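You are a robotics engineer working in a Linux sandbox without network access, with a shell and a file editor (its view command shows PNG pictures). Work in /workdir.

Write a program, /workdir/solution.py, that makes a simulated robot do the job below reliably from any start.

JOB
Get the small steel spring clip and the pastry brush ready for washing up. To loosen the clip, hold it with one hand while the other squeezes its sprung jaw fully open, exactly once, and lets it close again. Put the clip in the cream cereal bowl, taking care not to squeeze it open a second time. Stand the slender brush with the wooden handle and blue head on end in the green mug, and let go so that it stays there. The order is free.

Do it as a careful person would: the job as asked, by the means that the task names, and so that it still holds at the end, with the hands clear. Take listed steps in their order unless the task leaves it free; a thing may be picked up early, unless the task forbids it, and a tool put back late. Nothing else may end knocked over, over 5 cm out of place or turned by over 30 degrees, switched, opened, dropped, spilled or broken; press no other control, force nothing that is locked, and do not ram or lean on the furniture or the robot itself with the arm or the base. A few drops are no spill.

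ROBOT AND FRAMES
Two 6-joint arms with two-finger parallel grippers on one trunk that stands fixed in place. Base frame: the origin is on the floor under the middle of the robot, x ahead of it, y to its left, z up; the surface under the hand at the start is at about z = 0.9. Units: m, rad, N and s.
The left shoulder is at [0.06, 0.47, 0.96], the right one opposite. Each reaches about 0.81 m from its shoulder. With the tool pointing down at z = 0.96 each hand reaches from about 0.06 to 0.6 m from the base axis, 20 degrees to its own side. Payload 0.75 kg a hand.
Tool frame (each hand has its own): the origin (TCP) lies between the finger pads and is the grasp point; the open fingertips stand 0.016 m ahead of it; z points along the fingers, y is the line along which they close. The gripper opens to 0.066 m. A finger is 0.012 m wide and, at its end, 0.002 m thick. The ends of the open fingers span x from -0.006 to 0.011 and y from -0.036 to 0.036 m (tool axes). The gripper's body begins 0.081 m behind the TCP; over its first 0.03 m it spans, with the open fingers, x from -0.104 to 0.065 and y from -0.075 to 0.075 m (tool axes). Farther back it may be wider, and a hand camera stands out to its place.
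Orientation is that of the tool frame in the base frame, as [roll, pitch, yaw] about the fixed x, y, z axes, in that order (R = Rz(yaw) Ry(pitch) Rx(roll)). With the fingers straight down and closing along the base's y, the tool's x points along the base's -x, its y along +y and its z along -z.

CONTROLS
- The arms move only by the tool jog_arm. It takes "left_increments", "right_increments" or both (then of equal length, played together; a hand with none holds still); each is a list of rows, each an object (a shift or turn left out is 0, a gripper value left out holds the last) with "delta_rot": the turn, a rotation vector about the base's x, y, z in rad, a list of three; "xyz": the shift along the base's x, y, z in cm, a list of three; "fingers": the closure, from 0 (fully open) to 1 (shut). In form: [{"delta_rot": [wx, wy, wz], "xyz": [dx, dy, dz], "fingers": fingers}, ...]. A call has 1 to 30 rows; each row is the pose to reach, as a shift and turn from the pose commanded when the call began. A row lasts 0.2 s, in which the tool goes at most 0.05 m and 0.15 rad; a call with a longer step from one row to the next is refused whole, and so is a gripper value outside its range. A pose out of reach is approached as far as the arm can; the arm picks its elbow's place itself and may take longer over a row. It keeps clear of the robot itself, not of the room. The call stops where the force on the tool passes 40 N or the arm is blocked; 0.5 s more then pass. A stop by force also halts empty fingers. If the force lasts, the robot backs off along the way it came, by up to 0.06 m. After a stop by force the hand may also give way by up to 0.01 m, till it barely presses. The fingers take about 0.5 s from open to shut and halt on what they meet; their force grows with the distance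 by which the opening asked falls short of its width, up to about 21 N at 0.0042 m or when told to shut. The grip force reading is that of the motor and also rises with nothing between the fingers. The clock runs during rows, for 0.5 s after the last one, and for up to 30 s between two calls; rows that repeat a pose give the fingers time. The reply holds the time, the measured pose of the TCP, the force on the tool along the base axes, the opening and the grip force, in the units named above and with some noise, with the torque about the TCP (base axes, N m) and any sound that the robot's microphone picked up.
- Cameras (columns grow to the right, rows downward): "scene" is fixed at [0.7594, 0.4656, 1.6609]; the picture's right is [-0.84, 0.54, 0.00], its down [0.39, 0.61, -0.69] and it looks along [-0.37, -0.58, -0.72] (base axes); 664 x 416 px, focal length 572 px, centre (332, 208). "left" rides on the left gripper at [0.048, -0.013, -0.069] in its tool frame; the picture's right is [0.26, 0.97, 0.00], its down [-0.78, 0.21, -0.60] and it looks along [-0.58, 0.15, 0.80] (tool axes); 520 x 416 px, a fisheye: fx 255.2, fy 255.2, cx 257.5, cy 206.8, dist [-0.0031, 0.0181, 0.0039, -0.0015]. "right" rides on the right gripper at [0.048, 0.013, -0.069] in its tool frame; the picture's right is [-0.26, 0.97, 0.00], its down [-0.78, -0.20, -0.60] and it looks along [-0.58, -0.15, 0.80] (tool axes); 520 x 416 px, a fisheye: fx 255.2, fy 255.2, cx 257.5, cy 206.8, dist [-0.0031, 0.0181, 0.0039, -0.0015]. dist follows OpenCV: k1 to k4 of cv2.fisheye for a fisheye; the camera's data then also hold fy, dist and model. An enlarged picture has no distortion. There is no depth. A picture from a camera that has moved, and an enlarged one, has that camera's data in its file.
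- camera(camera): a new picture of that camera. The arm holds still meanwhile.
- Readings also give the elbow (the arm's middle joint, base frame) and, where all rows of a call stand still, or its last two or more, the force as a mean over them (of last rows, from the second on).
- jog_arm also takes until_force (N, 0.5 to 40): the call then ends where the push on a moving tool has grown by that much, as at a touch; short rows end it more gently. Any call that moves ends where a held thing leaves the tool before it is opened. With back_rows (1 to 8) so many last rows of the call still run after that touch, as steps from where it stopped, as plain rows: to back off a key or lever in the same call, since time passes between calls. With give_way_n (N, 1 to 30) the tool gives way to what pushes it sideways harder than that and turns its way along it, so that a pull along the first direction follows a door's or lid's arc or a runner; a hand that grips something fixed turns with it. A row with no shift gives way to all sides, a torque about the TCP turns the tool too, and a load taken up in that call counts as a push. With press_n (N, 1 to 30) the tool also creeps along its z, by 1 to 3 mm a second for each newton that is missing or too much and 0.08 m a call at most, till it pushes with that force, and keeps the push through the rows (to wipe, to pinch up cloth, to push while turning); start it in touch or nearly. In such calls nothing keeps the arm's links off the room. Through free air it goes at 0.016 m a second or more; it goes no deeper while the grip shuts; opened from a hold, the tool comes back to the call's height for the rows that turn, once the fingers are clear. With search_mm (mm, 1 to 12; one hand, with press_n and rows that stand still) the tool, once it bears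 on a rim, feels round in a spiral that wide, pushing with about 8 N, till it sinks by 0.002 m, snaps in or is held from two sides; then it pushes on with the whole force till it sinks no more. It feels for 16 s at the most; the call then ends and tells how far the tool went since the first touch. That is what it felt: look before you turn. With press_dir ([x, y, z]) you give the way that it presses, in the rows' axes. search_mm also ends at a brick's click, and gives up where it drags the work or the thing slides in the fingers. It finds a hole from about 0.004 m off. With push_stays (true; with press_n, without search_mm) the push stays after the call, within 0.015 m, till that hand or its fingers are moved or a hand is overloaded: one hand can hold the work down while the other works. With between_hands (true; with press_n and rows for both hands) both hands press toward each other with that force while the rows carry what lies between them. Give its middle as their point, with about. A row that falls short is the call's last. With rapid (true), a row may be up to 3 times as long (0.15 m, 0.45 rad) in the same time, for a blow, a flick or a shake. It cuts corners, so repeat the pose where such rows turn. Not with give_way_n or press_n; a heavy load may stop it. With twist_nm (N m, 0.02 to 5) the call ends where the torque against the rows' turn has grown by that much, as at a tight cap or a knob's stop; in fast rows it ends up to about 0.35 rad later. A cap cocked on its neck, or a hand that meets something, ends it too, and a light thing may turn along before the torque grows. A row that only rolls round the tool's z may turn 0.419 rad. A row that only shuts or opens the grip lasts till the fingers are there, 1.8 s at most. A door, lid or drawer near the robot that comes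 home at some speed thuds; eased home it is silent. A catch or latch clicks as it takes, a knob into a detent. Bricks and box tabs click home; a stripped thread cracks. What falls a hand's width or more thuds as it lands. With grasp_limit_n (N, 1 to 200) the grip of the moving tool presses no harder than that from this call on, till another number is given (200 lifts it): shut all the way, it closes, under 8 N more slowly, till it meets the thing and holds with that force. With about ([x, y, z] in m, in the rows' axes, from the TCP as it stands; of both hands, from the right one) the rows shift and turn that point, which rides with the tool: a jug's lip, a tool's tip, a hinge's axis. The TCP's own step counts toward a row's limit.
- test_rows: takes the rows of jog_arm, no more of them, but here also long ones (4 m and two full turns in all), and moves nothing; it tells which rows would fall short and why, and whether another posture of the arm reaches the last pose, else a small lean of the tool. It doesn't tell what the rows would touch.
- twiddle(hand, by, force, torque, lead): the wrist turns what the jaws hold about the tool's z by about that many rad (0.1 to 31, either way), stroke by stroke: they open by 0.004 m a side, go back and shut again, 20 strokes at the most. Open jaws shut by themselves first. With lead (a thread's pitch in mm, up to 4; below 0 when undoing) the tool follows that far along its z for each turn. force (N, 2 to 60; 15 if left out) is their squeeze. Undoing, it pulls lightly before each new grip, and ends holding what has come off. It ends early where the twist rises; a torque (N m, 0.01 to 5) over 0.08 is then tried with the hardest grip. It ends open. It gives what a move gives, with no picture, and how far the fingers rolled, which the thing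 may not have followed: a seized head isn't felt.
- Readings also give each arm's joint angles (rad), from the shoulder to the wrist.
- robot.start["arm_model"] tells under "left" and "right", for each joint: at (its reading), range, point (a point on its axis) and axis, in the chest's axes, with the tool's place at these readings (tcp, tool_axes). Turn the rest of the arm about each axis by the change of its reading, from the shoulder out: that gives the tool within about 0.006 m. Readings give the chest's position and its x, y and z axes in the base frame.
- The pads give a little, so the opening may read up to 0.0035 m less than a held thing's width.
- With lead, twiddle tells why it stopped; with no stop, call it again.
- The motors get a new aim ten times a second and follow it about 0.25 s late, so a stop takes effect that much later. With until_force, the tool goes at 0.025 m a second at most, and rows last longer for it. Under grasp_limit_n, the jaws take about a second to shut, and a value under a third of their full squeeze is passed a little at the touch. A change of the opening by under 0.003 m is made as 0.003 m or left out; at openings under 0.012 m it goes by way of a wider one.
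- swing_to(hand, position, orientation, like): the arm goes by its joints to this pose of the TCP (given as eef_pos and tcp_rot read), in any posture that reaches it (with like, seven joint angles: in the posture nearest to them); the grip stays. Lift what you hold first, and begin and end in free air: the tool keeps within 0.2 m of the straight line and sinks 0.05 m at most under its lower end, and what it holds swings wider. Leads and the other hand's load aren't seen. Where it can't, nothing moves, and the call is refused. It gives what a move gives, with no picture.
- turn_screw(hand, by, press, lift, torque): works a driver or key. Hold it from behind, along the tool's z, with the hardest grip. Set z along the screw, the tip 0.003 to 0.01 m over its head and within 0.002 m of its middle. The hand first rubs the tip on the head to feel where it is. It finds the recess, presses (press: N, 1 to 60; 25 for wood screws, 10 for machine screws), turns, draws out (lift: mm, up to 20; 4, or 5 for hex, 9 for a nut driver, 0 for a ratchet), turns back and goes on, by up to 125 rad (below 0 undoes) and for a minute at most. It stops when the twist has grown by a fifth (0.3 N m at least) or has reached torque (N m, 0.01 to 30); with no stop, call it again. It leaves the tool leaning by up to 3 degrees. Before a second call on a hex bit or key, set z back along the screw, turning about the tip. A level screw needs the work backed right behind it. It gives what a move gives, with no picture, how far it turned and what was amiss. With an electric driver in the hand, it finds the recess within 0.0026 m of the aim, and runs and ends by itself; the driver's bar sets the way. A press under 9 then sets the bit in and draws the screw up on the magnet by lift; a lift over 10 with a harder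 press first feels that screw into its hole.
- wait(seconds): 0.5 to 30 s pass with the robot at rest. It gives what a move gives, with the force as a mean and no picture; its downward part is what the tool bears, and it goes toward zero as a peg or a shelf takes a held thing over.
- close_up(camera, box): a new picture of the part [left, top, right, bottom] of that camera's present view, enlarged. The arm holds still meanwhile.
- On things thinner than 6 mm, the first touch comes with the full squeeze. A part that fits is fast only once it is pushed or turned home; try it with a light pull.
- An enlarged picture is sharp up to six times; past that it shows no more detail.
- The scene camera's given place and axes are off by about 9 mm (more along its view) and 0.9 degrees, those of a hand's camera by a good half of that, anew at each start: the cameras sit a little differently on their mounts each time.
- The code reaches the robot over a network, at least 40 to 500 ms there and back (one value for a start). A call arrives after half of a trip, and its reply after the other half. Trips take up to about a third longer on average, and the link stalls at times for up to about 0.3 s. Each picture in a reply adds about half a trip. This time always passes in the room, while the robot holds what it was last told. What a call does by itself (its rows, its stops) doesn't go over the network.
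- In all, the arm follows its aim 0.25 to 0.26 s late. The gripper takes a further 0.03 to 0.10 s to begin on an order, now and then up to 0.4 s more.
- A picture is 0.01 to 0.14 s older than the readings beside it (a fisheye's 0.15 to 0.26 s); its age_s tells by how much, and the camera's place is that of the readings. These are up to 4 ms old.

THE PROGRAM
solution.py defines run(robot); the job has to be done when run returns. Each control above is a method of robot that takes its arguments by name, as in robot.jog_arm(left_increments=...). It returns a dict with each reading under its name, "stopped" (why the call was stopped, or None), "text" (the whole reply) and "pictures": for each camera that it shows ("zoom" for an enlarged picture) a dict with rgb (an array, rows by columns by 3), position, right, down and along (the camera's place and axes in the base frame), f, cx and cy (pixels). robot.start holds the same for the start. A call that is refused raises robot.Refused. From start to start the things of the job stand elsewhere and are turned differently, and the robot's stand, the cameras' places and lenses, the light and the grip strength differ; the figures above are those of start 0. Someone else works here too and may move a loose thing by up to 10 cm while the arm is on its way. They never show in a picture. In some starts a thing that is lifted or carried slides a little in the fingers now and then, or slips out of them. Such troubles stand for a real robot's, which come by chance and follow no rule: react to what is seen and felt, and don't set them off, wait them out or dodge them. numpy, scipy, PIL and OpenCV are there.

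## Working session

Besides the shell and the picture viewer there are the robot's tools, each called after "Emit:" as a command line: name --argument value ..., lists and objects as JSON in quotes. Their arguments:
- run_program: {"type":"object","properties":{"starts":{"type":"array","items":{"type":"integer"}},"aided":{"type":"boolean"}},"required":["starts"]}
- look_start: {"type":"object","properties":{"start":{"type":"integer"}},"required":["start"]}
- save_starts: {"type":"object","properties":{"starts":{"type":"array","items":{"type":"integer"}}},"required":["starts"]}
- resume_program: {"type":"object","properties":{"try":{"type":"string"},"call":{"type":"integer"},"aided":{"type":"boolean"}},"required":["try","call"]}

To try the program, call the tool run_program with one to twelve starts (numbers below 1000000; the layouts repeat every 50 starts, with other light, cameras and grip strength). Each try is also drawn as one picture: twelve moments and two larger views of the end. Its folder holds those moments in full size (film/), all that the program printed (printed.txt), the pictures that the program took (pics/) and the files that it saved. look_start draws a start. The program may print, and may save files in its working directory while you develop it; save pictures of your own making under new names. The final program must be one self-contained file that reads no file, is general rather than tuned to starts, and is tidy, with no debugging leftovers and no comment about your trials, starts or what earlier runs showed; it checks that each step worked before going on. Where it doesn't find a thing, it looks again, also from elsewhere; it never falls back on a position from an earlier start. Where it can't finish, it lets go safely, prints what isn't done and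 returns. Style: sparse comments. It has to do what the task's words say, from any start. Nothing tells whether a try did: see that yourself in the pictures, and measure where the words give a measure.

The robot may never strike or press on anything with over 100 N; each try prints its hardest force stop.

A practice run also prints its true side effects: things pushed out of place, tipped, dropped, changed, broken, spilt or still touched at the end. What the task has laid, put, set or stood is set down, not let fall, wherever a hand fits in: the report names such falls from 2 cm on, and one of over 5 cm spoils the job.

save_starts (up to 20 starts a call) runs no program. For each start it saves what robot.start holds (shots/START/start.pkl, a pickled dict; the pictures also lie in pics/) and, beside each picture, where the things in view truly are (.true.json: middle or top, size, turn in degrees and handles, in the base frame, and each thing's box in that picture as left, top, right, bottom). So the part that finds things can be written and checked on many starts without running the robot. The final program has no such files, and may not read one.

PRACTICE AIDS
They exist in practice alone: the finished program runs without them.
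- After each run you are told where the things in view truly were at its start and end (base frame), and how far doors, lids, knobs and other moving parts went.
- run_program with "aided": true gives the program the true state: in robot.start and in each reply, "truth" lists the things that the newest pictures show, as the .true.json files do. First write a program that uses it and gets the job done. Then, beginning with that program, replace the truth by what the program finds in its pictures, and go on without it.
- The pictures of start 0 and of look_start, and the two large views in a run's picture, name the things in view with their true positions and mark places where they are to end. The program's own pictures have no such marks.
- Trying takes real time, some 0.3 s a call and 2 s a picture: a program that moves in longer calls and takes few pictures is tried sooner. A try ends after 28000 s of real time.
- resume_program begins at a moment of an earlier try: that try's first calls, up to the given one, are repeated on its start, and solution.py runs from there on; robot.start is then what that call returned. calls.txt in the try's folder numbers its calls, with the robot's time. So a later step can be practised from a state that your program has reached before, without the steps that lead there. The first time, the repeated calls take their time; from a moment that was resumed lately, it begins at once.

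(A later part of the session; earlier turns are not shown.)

View /workdir/dev/v.png

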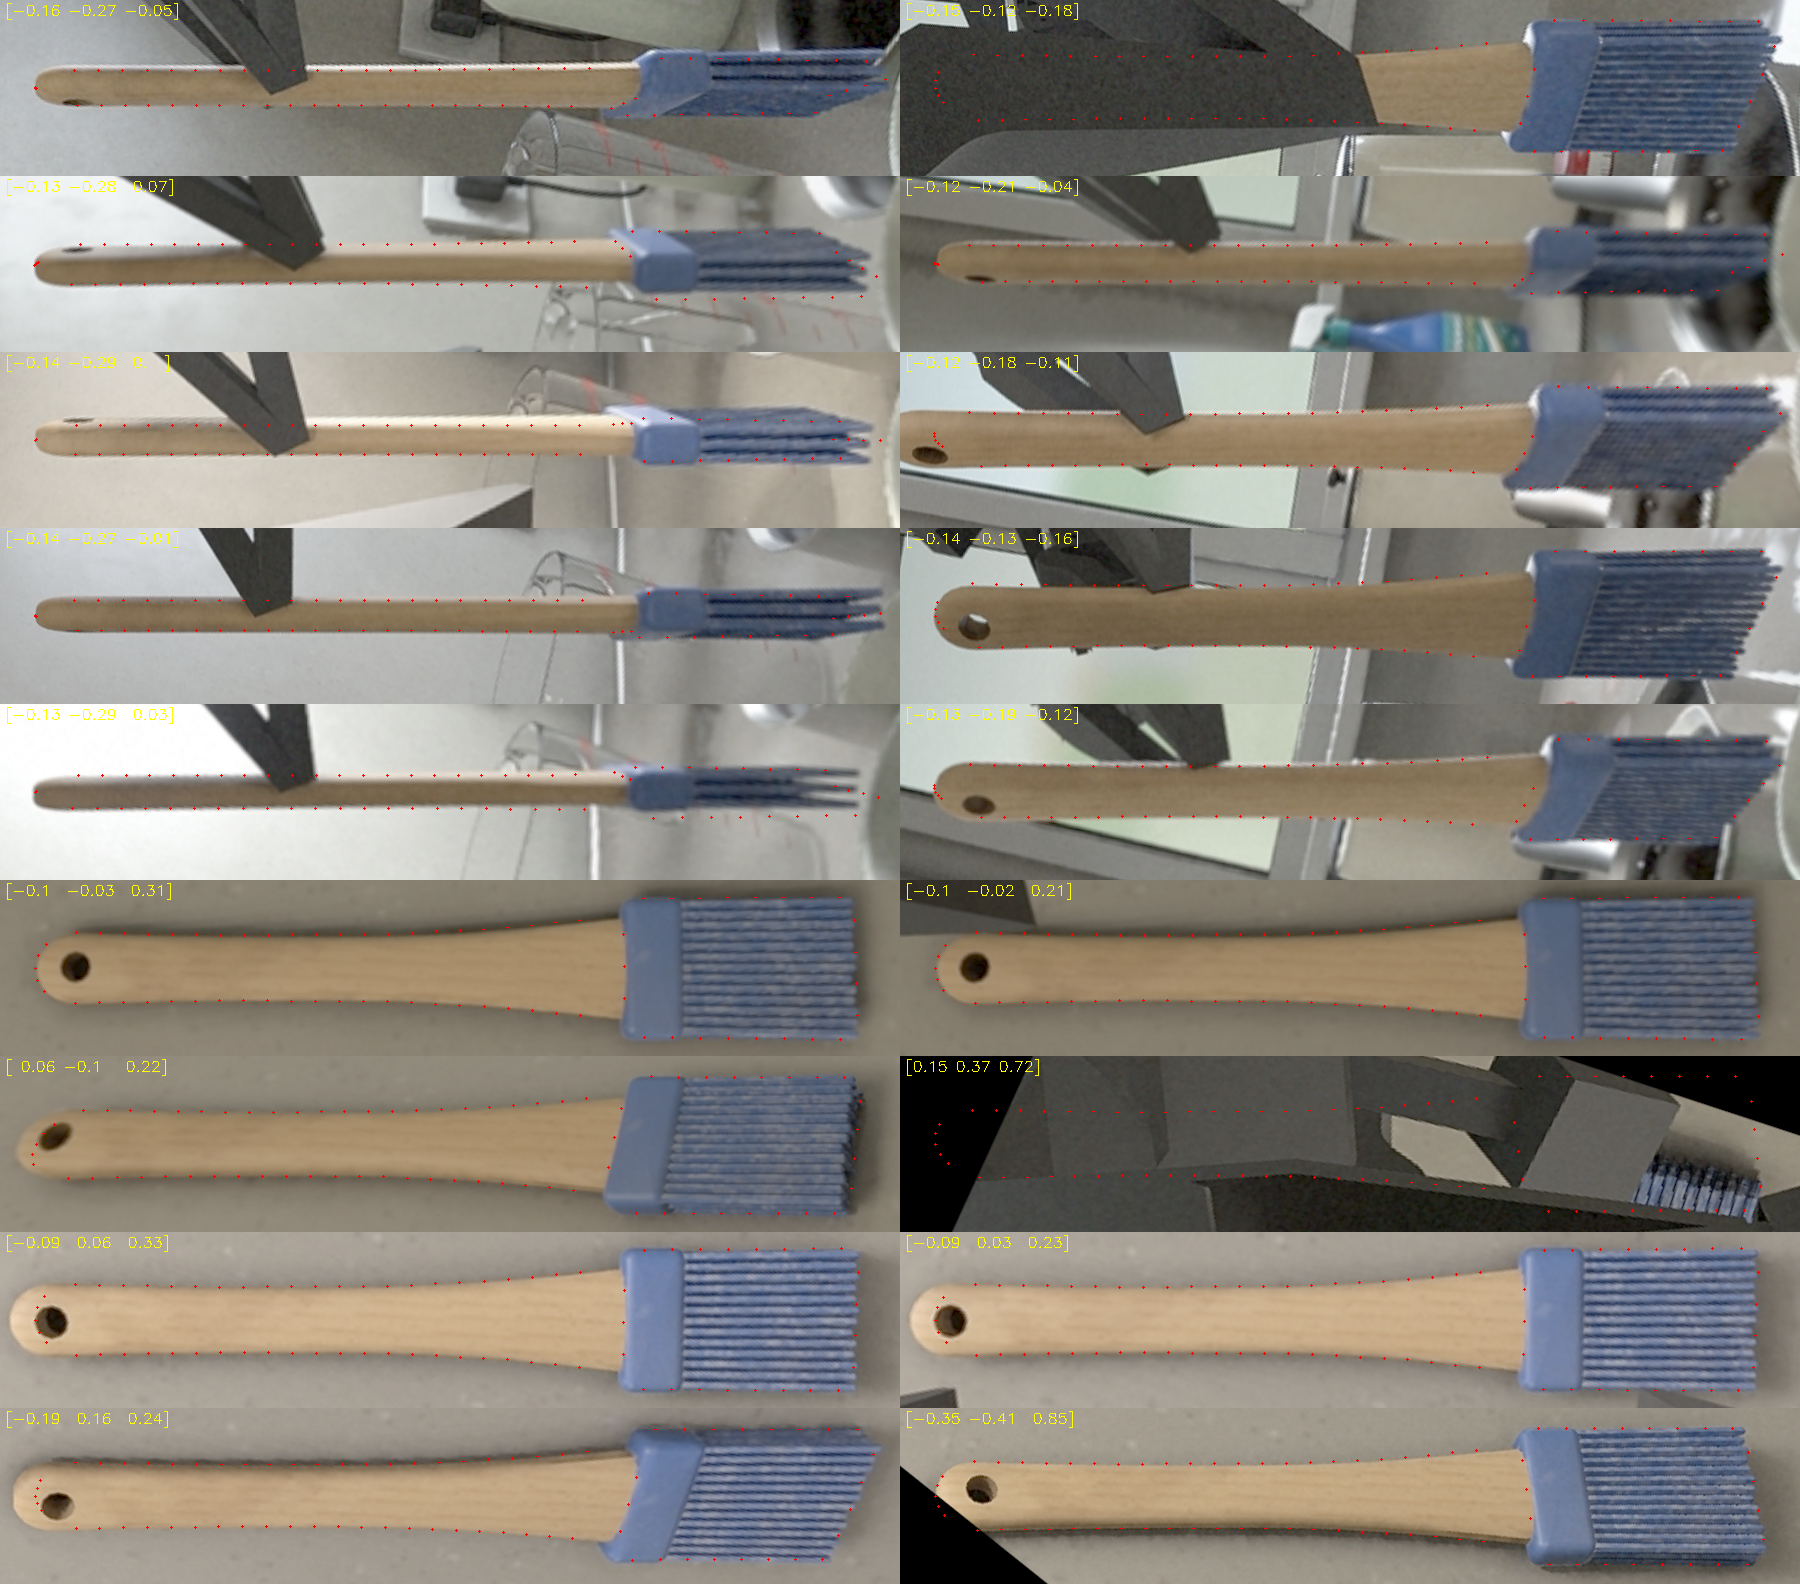

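```bash
cd /workdir/dev && wc -l src/*.py && cat build.py ed.py harness.py && cat src/a_kin.py src/b_view.py src/c_hand.py
```

```text
  167 src/a_kin.py
  126 src/b_view.py
  101 src/c_hand.py
  195 src/d_arm.py
  189 src/e_clip.py
  137 src/f_solid.py
   97 src/g_room.py
  270 src/h_plan.py
  394 src/i_job.py
 1676 total
import glob,sys
src=''.join(open(f).read() for f in sorted(glob.glob('/workdir/dev/src/*.py')))
if len(sys.argv)>1 and sys.argv[1]=='final':
    src=''.join(l for l in src.splitlines(True) if not l.rstrip().endswith('#D'))
else: src+=''.join(open('/workdir/dev/'+f).read() for f in sys.argv[1:])+open('/workdir/dev/harness.py').read()
compile(src,'solution.py','exec'); open('/workdir/solution.py','w').write(src); print(len(src.splitlines()),'lines')
def sub(f,a,b):
    f='/workdir/dev/'+(f if '/' in f or f=='harness.py' else 'src/'+f)
    s=open(f).read(); assert s.count(a)==1,(f,a,s.count(a)); open(f,'w').write(s.replace(a,b))
def block(f,a,b,new):
    f='/workdir/dev/src/'+f; s=open(f).read(); assert s.count(a)==1,(f,a,s.count(a)); i=s.index(a); j=len(s) if b is None else s.index(b,i+1); open(f,'w').write(s[:i]+new+s[j:])

# ===== development harness
import pickle as _pk, time as _tm, traceback as _tb
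_LOG=[]; _NOTES=[]; _T=[0.0]
def note(*a):
    with np.printoptions(precision=3,suppress=True,linewidth=200): print('[%d %.0fs]'%(len(_LOG),_T[0]),*[round(float(x),4) if isinstance(x,(float,np.floating)) else x for x in a])
def shot(tag,view,lines=(),text=''):
    im=(255*(view.rgb[:,:,::-1]/255.)**0.7).astype(np.uint8).copy()
    e=cv2.morphologyEx((view.free>0.5).astype(np.uint8),cv2.MORPH_GRADIENT,np.ones((2,2)))>0; im[e]=(160,90,0)
    for L in lines: cv2.polylines(im,[np.clip(view.project(np.array(L))*16,-1e6,1e6).astype(np.int32)],False,(0,0,255),1,cv2.LINE_AA,4)
    cv2.putText(im,'%d %s %s'%(len(_LOG),tag,text),(4,20),0,0.65,(0,255,255),2); _NOTES.append(0)
    cv2.imwrite('dbg_%03d_%03d_%s.jpg'%(len(_NOTES),len(_LOG),tag),im)
def clipshot(tag,view,T,score,opened=0.0):
    shot(tag,view,[] if T is None else [apply(T,CLIP_BODY),apply(T,(CLIP_LEVER-COIL)@ry(opened).T+COIL)],'%.2f'%score)
def solidshot(tag,view,found):
    L=[]; txt=''
    for n,(T,sc) in found.items():
        txt+='%s %.2f '%(n[:2],sc)
        if T is not None: L+=[[p,p+1e-4] for p in apply(T,SOLIDS[n].outline(apply(inv(T),view.camera[:3,3]))[0])]
    shot(tag,view,L,txt)
def brush_truth():
    b,m=TRUE('oil brush'),TRUE('used mug')
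    if b and m:
        c=np.array(m['centre'])-0.018*rz(np.radians(m['yaw']))[:,0]; c[2]=0.9
        return 'TRUE',1e3*(b['centre']-c),b['tilt'],1e3*(np.array(b['handles'][0])-c)
def TRUE(name):
    for n,k,r in _LOG[::-1]+[(0,0,_START[0])]:
        for t in r.get('truth') or []:
            if t['name']==name: return t
_START=[None]
class _Proxy:
    def __init__(s,r): s._r=r; s.start=r.start; s.Refused=r.Refused; _START[0]=r.start
    def __getattr__(s,n):
        def f(**k):
            r=getattr(s._r,n)(**k); _T[0]=r.get('time',_T[0])
            _LOG.append((n,k,{a:({c:{x:(y if x!='rgb' else cv2.imencode('.png',y)[1]) for x,y in p.items()} for c,p in b.items()} if a=='pictures' else b) for a,b in r.items()}))
            if r.get('stopped'): note('STOPPED',r['stopped'])
            for a in r:
                if 'sound' in a or 'heard' in a: note('SOUND',a,r[a])
            return r
        return f
_run=run
def run(robot):
    t0=_tm.process_time()
    try: _run(_Proxy(robot))
    except Exception: _tb.print_exc(file=__import__('sys').stdout)
    _pk.dump((robot.start,_LOG),open('log.pkl','wb')); note('cpu',_tm.process_time()-t0)
_print=print; _out=[]
def print(*a,**k):
    open('notes.txt','a').write(' '.join(map(str,a))+'\n')
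    if not str(a[0]).startswith('['): _print(*a)
from functools import lru_cache

import cv2
import numpy as np
from scipy import ndimage
from scipy.optimize import least_squares
from scipy.spatial.distance import cdist
from scipy.spatial.transform import Rotation

UP = np.array([0.0, 0.0, 1.0])
SIDE = {"left": 1.0, "right": -1.0}
TABLE = 0.9
CELL = 0.005
GRID = np.dstack(list(np.mgrid[0.12:0.9:CELL, -0.75:0.75:CELL, TABLE:TABLE + 0.5]))  # the counter's plane
RANDOM = np.random.default_rng(0)


class Setback(Exception):
    """A step did not work out."""


# ---------------------------------------------------------------- geometry

def unit(v):
    return np.asarray(v, float) / (np.linalg.norm(v, axis=-1, keepdims=True) + 1e-12)


def rot(v):
    return cv2.Rodrigues(np.asarray(v, float))[0]


def rotvec(R):
    return Rotation.from_matrix(R).as_rotvec()


def rx(a):
    return rot([a, 0, 0])


def ry(a):
    return rot([0, a, 0])


def rz(a):
    return rot([0, 0, a])


def pose(R=np.eye(3), p=(0, 0, 0)):
    T = np.eye(4)
    T[:3, :3], T[:3, 3] = R, p
    return T


def inv(T):
    return pose(T[:3, :3].T, -T[:3, :3].T @ T[:3, 3])


def apply(T, points):
    return np.asarray(points, float) @ T[:3, :3].T + T[:3, 3]


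def shifted(T, by):
    return pose(T[:3, :3], T[:3, 3] + by)


def gap(A, B):
    """Distance and angle between two poses."""
    cos = (np.sum(A[:3, :3] * B[:3, :3]) - 1) / 2
    return np.linalg.norm(A[:3, 3] - B[:3, 3]), np.arccos(np.clip(cos, -1, 1))


def between(A, B, s):
    turn = rot(s * rotvec(B[:3, :3] @ A[:3, :3].T))
    return pose(turn @ A[:3, :3], A[:3, 3] + s * (B[:3, 3] - A[:3, 3]))


def through(R, point, place):
    """The pose with this orientation that brings a point of its own to a place."""
    return pose(R, place - R @ point)


def heading(v):
    return np.arctan2(v[1], v[0])


def placed(T, spheres):
    return np.c_[apply(T, spheres[:, :3]), spheres[:, 3]]


def ring(radius, height, angles):
    return np.c_[radius * np.cos(angles), radius * np.sin(angles), np.full(len(angles), height)]


def box(low, high):
    return np.stack(np.meshgrid(*zip(low, high)), -1).reshape(-1, 3)


def best_of(found):
    return max(list(found) + [(None, 0.0)], key=lambda f: f[1])


def cheapest(cost, low, high, draws=400, steps=150):
    """Random search within bounds, then small steps from the best: parameters (or None) and cost."""
    low, high = np.array(low, float), np.array(high, float)
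    best, least = None, np.inf
    for k in range(draws + steps):
        x = RANDOM.uniform(low, high)
        if k >= draws and best is not None:
            size = 0.12 * 0.1 ** ((k - draws) / steps)
            x = np.clip(best + RANDOM.normal(0, size * (high - low)) * (RANDOM.random(len(x)) < 0.5), low, high)
        value = cost(x)
        if value < least:
            best, least = x, value
    return best, least


# -------------------------------------------------------------- kinematics

class Kinematics:
    """A waist, two parallel joints and a spherical wrist."""

    def __init__(self, model, chest):
        used = [0, 1, 3, 4, 5, 6]
        points = np.array(model["point"]) + chest
        self.limits = np.array(model["range"])[used]
        self.sign = np.sign(model["axis"][0][2])
        self.shoulder = points[1]
        upper = points[3] - points[1]
        self.upper = np.linalg.norm(upper)
        self.fore = np.linalg.norm(points[5] - points[3])
        self.hand = np.linalg.norm(np.array(model["tcp"]) + chest - points[5])
        ahead = rz(self.sign * model["at"][0])[:, 0]
        self.bend = np.arctan2(upper @ ahead, upper[2]) - model["at"][1]
        self.skew = np.eye(3)  # turns the hand from how it is read to how it is seen to stand

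    def links(self, q):
        waist = rz(self.sign * q[0])
        elbow = self.shoulder + self.upper * (waist @ ry(q[1] + self.bend))[:, 2]
        fore = waist @ ry(q[1] + q[2])
        return elbow, elbow + self.fore * fore[:, 2], fore

    def forward(self, q):
        _, wrist, fore = self.links(q)
        R = fore @ rz(self.sign * q[3]) @ ry(q[4]) @ rz(self.sign * q[5])
        return pose(self.skew @ R, wrist + self.hand * R[:, 2])

    def inverse(self, T, spare=1.0):
        """Joints for a pose, clear of the limits, a stretched arm and a straight wrist; else None."""
        R = self.skew.T @ T[:3, :3]
        d = T[:3, 3] - self.hand * R[:, 2] - self.shoulder
        span = np.linalg.norm(d)
        if not 0.14 < span < self.upper + self.fore - 0.004 - 0.010 * spare or np.hypot(d[0], d[1]) < 0.08:
            return None
        waist, slope = heading(d), np.arctan2(np.hypot(d[0], d[1]), d[2])
        a = np.arccos((self.upper ** 2 + span ** 2 - self.fore ** 2) / (2 * self.upper * span))
        b = np.arccos((self.fore ** 2 + span ** 2 - self.upper ** 2) / (2 * self.fore * span))
        lift = slope - a - self.bend
        W = (rz(waist) @ ry(slope + b)).T @ R
        q = np.array([self.sign * waist, lift, slope + b - lift, self.sign * np.arctan2(W[1, 2], W[0, 2]),
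                      np.arccos(np.clip(W[2, 2], -1, 1)), self.sign * np.arctan2(W[2, 1], -W[2, 0])])
        return q if self.allows(q, spare) else None

    def allows(self, q, spare=0.0):
        margin = 0.02 + 0.05 * spare
        folded = 0.65 * np.cos(q[4]) + 0.76 * np.sin(q[4]) * np.cos(q[5])  # the hand's bracket against the forearm
        return (np.all(q > self.limits[:, 0] + margin) and np.all(q < self.limits[:, 1] - margin)
                and q[4] > 0.1 + 0.15 * spare and folded > -0.85 + 0.05 * spare)

# ---------------------------------------------------------------- pictures

def sample(image, uv, border=cv2.BORDER_CONSTANT):
    """Bilinear values of an image at an array of pixel positions."""
    flat = np.asarray(uv, np.float32).reshape(-1, 2)
    count = len(flat)
    flat = np.pad(flat, ((0, -count % 512), (0, 0))).reshape(-1, 512, 2)
    values = cv2.remap(image, flat, None, cv2.INTER_LINEAR, borderMode=border)
    return values.reshape((-1,) + image.shape[2:])[:count].reshape(uv.shape[:-1] + image.shape[2:])


class View:
    """A picture and its camera; a hand's view also knows the tool's pose."""

    def __init__(self, picture):
        self.rgb = np.ascontiguousarray(picture["rgb"], np.uint8)
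        self.height, self.width = self.rgb.shape[:2]
        axes = np.c_[picture["right"], picture["down"], picture["along"]]
        self.camera = pose(Rotation.from_matrix(axes).as_matrix(), picture["position"])
        self.f = float(picture["f"])
        self.centre = np.array([picture["cx"], picture["cy"]], float) - 0.5
        self.dist = picture["dist"] if picture.get("model") == "fisheye" else None
        self.tool = None
        self.free = np.ones(self.rgb.shape[:2], np.float32)
        if self.dist is not None:
            rows, cols = np.indices(self.free.shape)
            self.free[np.hypot(cols - self.centre[0], rows - self.centre[1]) > 1.03 * self.f] = 0
        self._slopes = self._tints = None

    def _bent(self, angle):
        return angle * (1 + np.polyval(np.r_[self.dist[::-1], 0], angle ** 2))

    def project(self, points, camera=None):
        camera = self.camera if camera is None else camera
        d = (np.asarray(points) - camera[:3, 3]) @ camera[:3, :3]
        if self.dist is None:
            return self.centre + self.f * d[..., :2] / np.maximum(d[..., 2:], 1e-3)
        r = np.linalg.norm(d[..., :2], axis=-1, keepdims=True) + 1e-12
        return self.centre + self.f * d[..., :2] / r * self._bent(np.minimum(np.arctan2(r, d[..., 2:]), 1.6))

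    def rays(self, uv):
        d = (np.asarray(uv, float) - self.centre) / self.f
        if self.dist is None:
            return unit(np.concatenate([d, np.ones_like(d[..., :1])], -1)) @ self.camera[:3, :3].T
        r = np.linalg.norm(d, axis=-1, keepdims=True) + 1e-12
        angles = np.linspace(0, 1.5, 300)
        angle = np.interp(r, self._bent(angles), angles)
        return np.concatenate([d / r * np.sin(angle), np.cos(angle)], -1) @ self.camera[:3, :3].T

    def on_plane(self, uv, z):
        rays = self.rays(uv)
        return self.camera[:3, 3] + rays * (z - self.camera[2, 3]) / np.minimum(rays[..., 2:], -0.05)

    def grounded(self, T):
        """A pose seen from afar, moved along the line of sight onto the counter."""
        ray = T[:3, 3] - self.camera[:3, 3]
        return shifted(T, ray * (TABLE - T[2, 3]) / ray[2])

    def scale(self, point):
        """Pixels per metre at a point."""
        d = np.asarray(point) - self.camera[:3, 3]
        depth = np.linalg.norm(d, axis=-1) if self.dist is not None else d @ self.camera[:3, 2]
        return self.f / np.maximum(depth, 0.01)

    def sees(self, points):
        return sample(self.free, self.project(points)) > 0.99

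    def slopes(self):
        """The brightness gradient, in units of what stands out from the grain."""
        if self._slopes is None:
            grey = np.sqrt(cv2.cvtColor(self.rgb.astype(np.float32), cv2.COLOR_RGB2GRAY) + 12)
            grey = cv2.GaussianBlur(grey, (0, 0), 0.6)
            g = np.dstack([cv2.Scharr(grey, cv2.CV_32F, 1, 0), cv2.Scharr(grey, cv2.CV_32F, 0, 1)]) / 32
            self._slopes = g / np.float32(0.09 + 2.0 * np.median(np.abs(g)))
        return self._slopes

    def tints(self):
        """How cream, green, blue and wooden each pixel is; differences hardly depend on the colour cast."""
        if self._tints is None:
            logs = np.log(cv2.GaussianBlur(self.rgb.astype(np.float32), (0, 0), 0.7) + 10)
            mix = np.float32([[0.6, 0.8, -0.5], [-1.2, 1.5, -0.3], [-0.7, 0, 0.7], [1.2, -0.2, -1.0]])
            self._tints = logs @ mix.T / np.float32(0.2)
        return self._tints


def settle(view, T, match, pivot, reaches, freedom):
    """Pulls a model onto the picture; freedom is the covariance of its turn about the pivot and its shift."""
    stiffness, moved = np.linalg.inv(freedom), np.zeros(6)
    for reach in reaches:
        hinge = apply(T, pivot)
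        reach = max(2.0, reach * view.scale(hinge))
        points, n, s, response = match(T, reach)
        best = np.argmax(response * (1 - 0.35 * (s / reach) ** 2), 1)
        offset, strength, uv = s[best], response[np.arange(len(best)), best].clip(0, 1), view.project(points)
        G = np.stack([((view.project(points + 1e-4 * e) - uv) * n).sum(1) / 1e-4 for e in np.eye(3)], 1)
        J, x = np.c_[np.cross(points - hinge, G), G], np.zeros(6)
        for k in range(6):
            w = strength ** 2 / (1 + ((offset - J @ x) / max(0.8, reach * 0.7 ** k)) ** 2) / max(1.0, 0.3 * reach) ** 2
            x = np.linalg.solve(J.T @ (J * w[:, None]) + stiffness, J.T @ (w * offset) - stiffness @ moved)
        moved += x
        T = pose(rot(x[:3]), hinge + x[3:] - rot(x[:3]) @ hinge) @ T
    return T


def leeway(tilt, spin, shift):
    return np.diag([tilt, tilt, spin, shift, shift, shift]) ** 2


def lattice(view, place, shift, step, depths):
    """Places around one, spaced finely across the line of sight."""
    ray = unit(place - view.camera[:3, 3])
    a, across = unit(np.cross(ray, view.camera[:3, 0])), np.arange(-shift, shift + 1e-6, step)
    return place + np.stack(np.meshgrid(across, across, depths), -1).reshape(-1, 3) @ [a, np.cross(ray, a), ray]


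def frame(view, points, margin, camera=None):
    """A box of a camera's picture around points."""
    around = np.reshape(points, (-1, 1, 3)) + margin * np.r_[np.eye(3), -np.eye(3)]
    uv = view.project(around.reshape(-1, 3), camera)
    size = np.array([view.width, view.height])
    low, high = np.clip(uv.min(0), 0, size), np.clip(uv.max(0), 0, size)
    half = np.clip((high - low) / 2, 45, 190)
    half = np.maximum(half, 0.6 * half.max())
    middle = np.clip((low + high) / 2, half, size - half)
    return [int(v) for v in np.r_[middle - half, middle + half]]

# ------------------------------------------------------ the hand and its camera

OPENING = 0.066
TIP = np.array([0.0025, 0.0, 0.016])  # the middle of the fingertips in the tool frame
MOUNT = {hand: pose(Rotation.from_matrix(np.array([[0.256 * s, 0.9667, 0.0], [-0.7757, 0.2054 * s, -0.5967],
                                                   [-0.5768, 0.1528 * s, 0.8024]]).T).as_matrix(),
                    [0.0478, -0.0127 * s, -0.0704]) for hand, s in SIDE.items()}
# Cross sections of a finger: z, half width, inner and outer face.
FINGER = np.array([[16, 5.0, 0.5, 1.6], [-24, 15.5, 3.2, 15.0], [-38, 19.5, 4.0, 20.0]]) / 1000
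KNUCKLE = np.array([[-38, 19.5, 4.0, 20.0], [-46, 29.0, 4.0, 22.0], [-54, 31.0, 4.0, 24.0],
                    [-62, 25.0, 4.0, 26.0], [-78, 25.0, 4.0, 36.0]]) / 1000


def finger_corners(sections, width, side):
    return np.array([[TIP[0] + e * half, side * (width / 2 + y), z]
                     for z, half, inner, outer in sections for e in (1, -1) for y in (inner, outer)])


def hide(view, corners, margin=3):
    """Marks what lies behind a convex part as not in view."""
    mix = np.linspace(0, 1, 5)[:, None, None, None]
    points = (mix * corners[None, :, None] + (1 - mix) * corners[None, None]).reshape(-1, 3)
    points = points[(points - view.camera[:3, 3]) @ view.camera[:3, 2] > 0.003]
    if len(points) > 3:
        hull = cv2.convexHull(view.project(points).astype(np.int32))
        cv2.fillConvexPoly(view.free, hull, 0)
        cv2.polylines(view.free, [hull], True, 0, 2 * margin + 1)


def hide_fingers(view, tool, width, sides=(1, -1)):
    for side in sides:
        for sections in (FINGER, KNUCKLE):
            hide(view, apply(tool, finger_corners(sections, width, side)))


@lru_cache(maxsize=None)
def hand_spheres(width):
    """The hand as spheres in the tool frame: x, y, z, radius."""
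    balls = []
    for side in (1, -1):
        for z, half, y, r in ((15, 4, 1, 1), (9, 5, 2, 2), (2, 5.5, 4, 3), (-7, 7, 5.5, 4.5), (-18, 8.5, 8, 6),
                              (-32, 11, 11, 8), (-48, 18, 13, 11), (-66, 15, 20, 14)):
            balls += [[2.5 + e * half, side * (500 * width + y), z, r] for e in (-1, 0, 1)]
    balls += [[x, y, z, 15] for x in (-14, 12) for y in (-54, -36, -18, 0, 18, 36, 54) for z in (-93, -112)]
    balls += [[52, y, -76, 17] for y in (-12, 12)] + [[36, 0, -105, 18], [-45, 0, -122, 20]]
    balls += [[x, y, z, 17] for x, z in ((-72, -119), (-93, -109)) for y in (-10, 10)]
    balls += [[0, 0, z, 36] for z in (-135, -165, -200)]
    return np.array(balls) / 1000


def finger_outline(width):
    points, tangents = [], []
    for side in (1, -1):
        c = finger_corners(FINGER, width, side)
        for a, b, count in ((c[1], c[5], 14), (c[0], c[2], 10), (c[2], c[6], 14)):
            points += [a + t * (b - a) for t in np.linspace(0.08, 0.85, count)]
            tangents += [unit(b - a)] * count
    return np.array(points), np.array(tangents)


def normals(view, points, tangents, camera=None):
    t = unit(view.project(points + 0.001 * tangents, camera) - view.project(points, camera))
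    return np.stack([-t[..., 1], t[..., 0]], -1)


def nearest_edges(view, uv, n, reach):
    """Offset and strength of the clearest edge along each normal."""
    s = np.arange(-reach, reach + 0.1, 0.25)
    t = np.c_[n[:, 1], -n[:, 0]]
    at = uv[:, None] + n[:, None] * s[None, :, None]
    g = np.mean([sample(view.slopes(), at + k * t[:, None]) for k in (-2, -1, 0, 1, 2)], 0)
    g = ndimage.gaussian_filter1d(np.abs((g * n[:, None]).sum(-1)), 2, axis=1)
    best = np.argmax(g * (1 - 0.5 * (s / reach) ** 2), 1)
    return s[best], np.tanh(g[np.arange(len(uv)), best])


def fit_mount(view, hand, width):
    """Where the camera sits on the hand, from the outline of the open fingers."""
    points, tangents = finger_outline(width)
    n = normals(view, points, tangents, MOUNT[hand])
    blur = view.f / 200
    soft = cv2.GaussianBlur(view.slopes(), (0, 0), blur) * blur
    steps = np.arange(-0.018, 0.0181, 0.0012)
    shifts = np.stack(np.meshgrid(steps, steps, steps), -1).reshape(-1, 3)
    g = sample(soft, view.project(points[None] - shifts[:, None], MOUNT[hand]))
    x = np.r_[shifts[np.argmax(np.tanh(np.abs((g * n).sum(-1))).mean(1))], 0, 0, 0]

    def mount(x):
        return pose(rot(x[3:]) @ MOUNT[hand][:3, :3], MOUNT[hand][:3, 3] + x[:3])

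    for reach in (6, 4, 2.5):
        uv = view.project(points, mount(x))
        offset, weight = nearest_edges(view, uv, n, reach)
        x = least_squares(lambda x: np.r_[weight * (((view.project(points, mount(x)) - uv) * n).sum(1) - offset),
                                          x[3:] / [0.006, 0.001, 0.006]],
                          x, loss="soft_l1", f_scale=0.7, x_scale=0.001).x
    offset, weight = nearest_edges(view, view.project(points, mount(x)), n, 3)
    agree = ((np.abs(offset) < 1.3) & (weight > 0.35)).reshape(2, -1).mean(1)
    return mount(x), agree.min()
```

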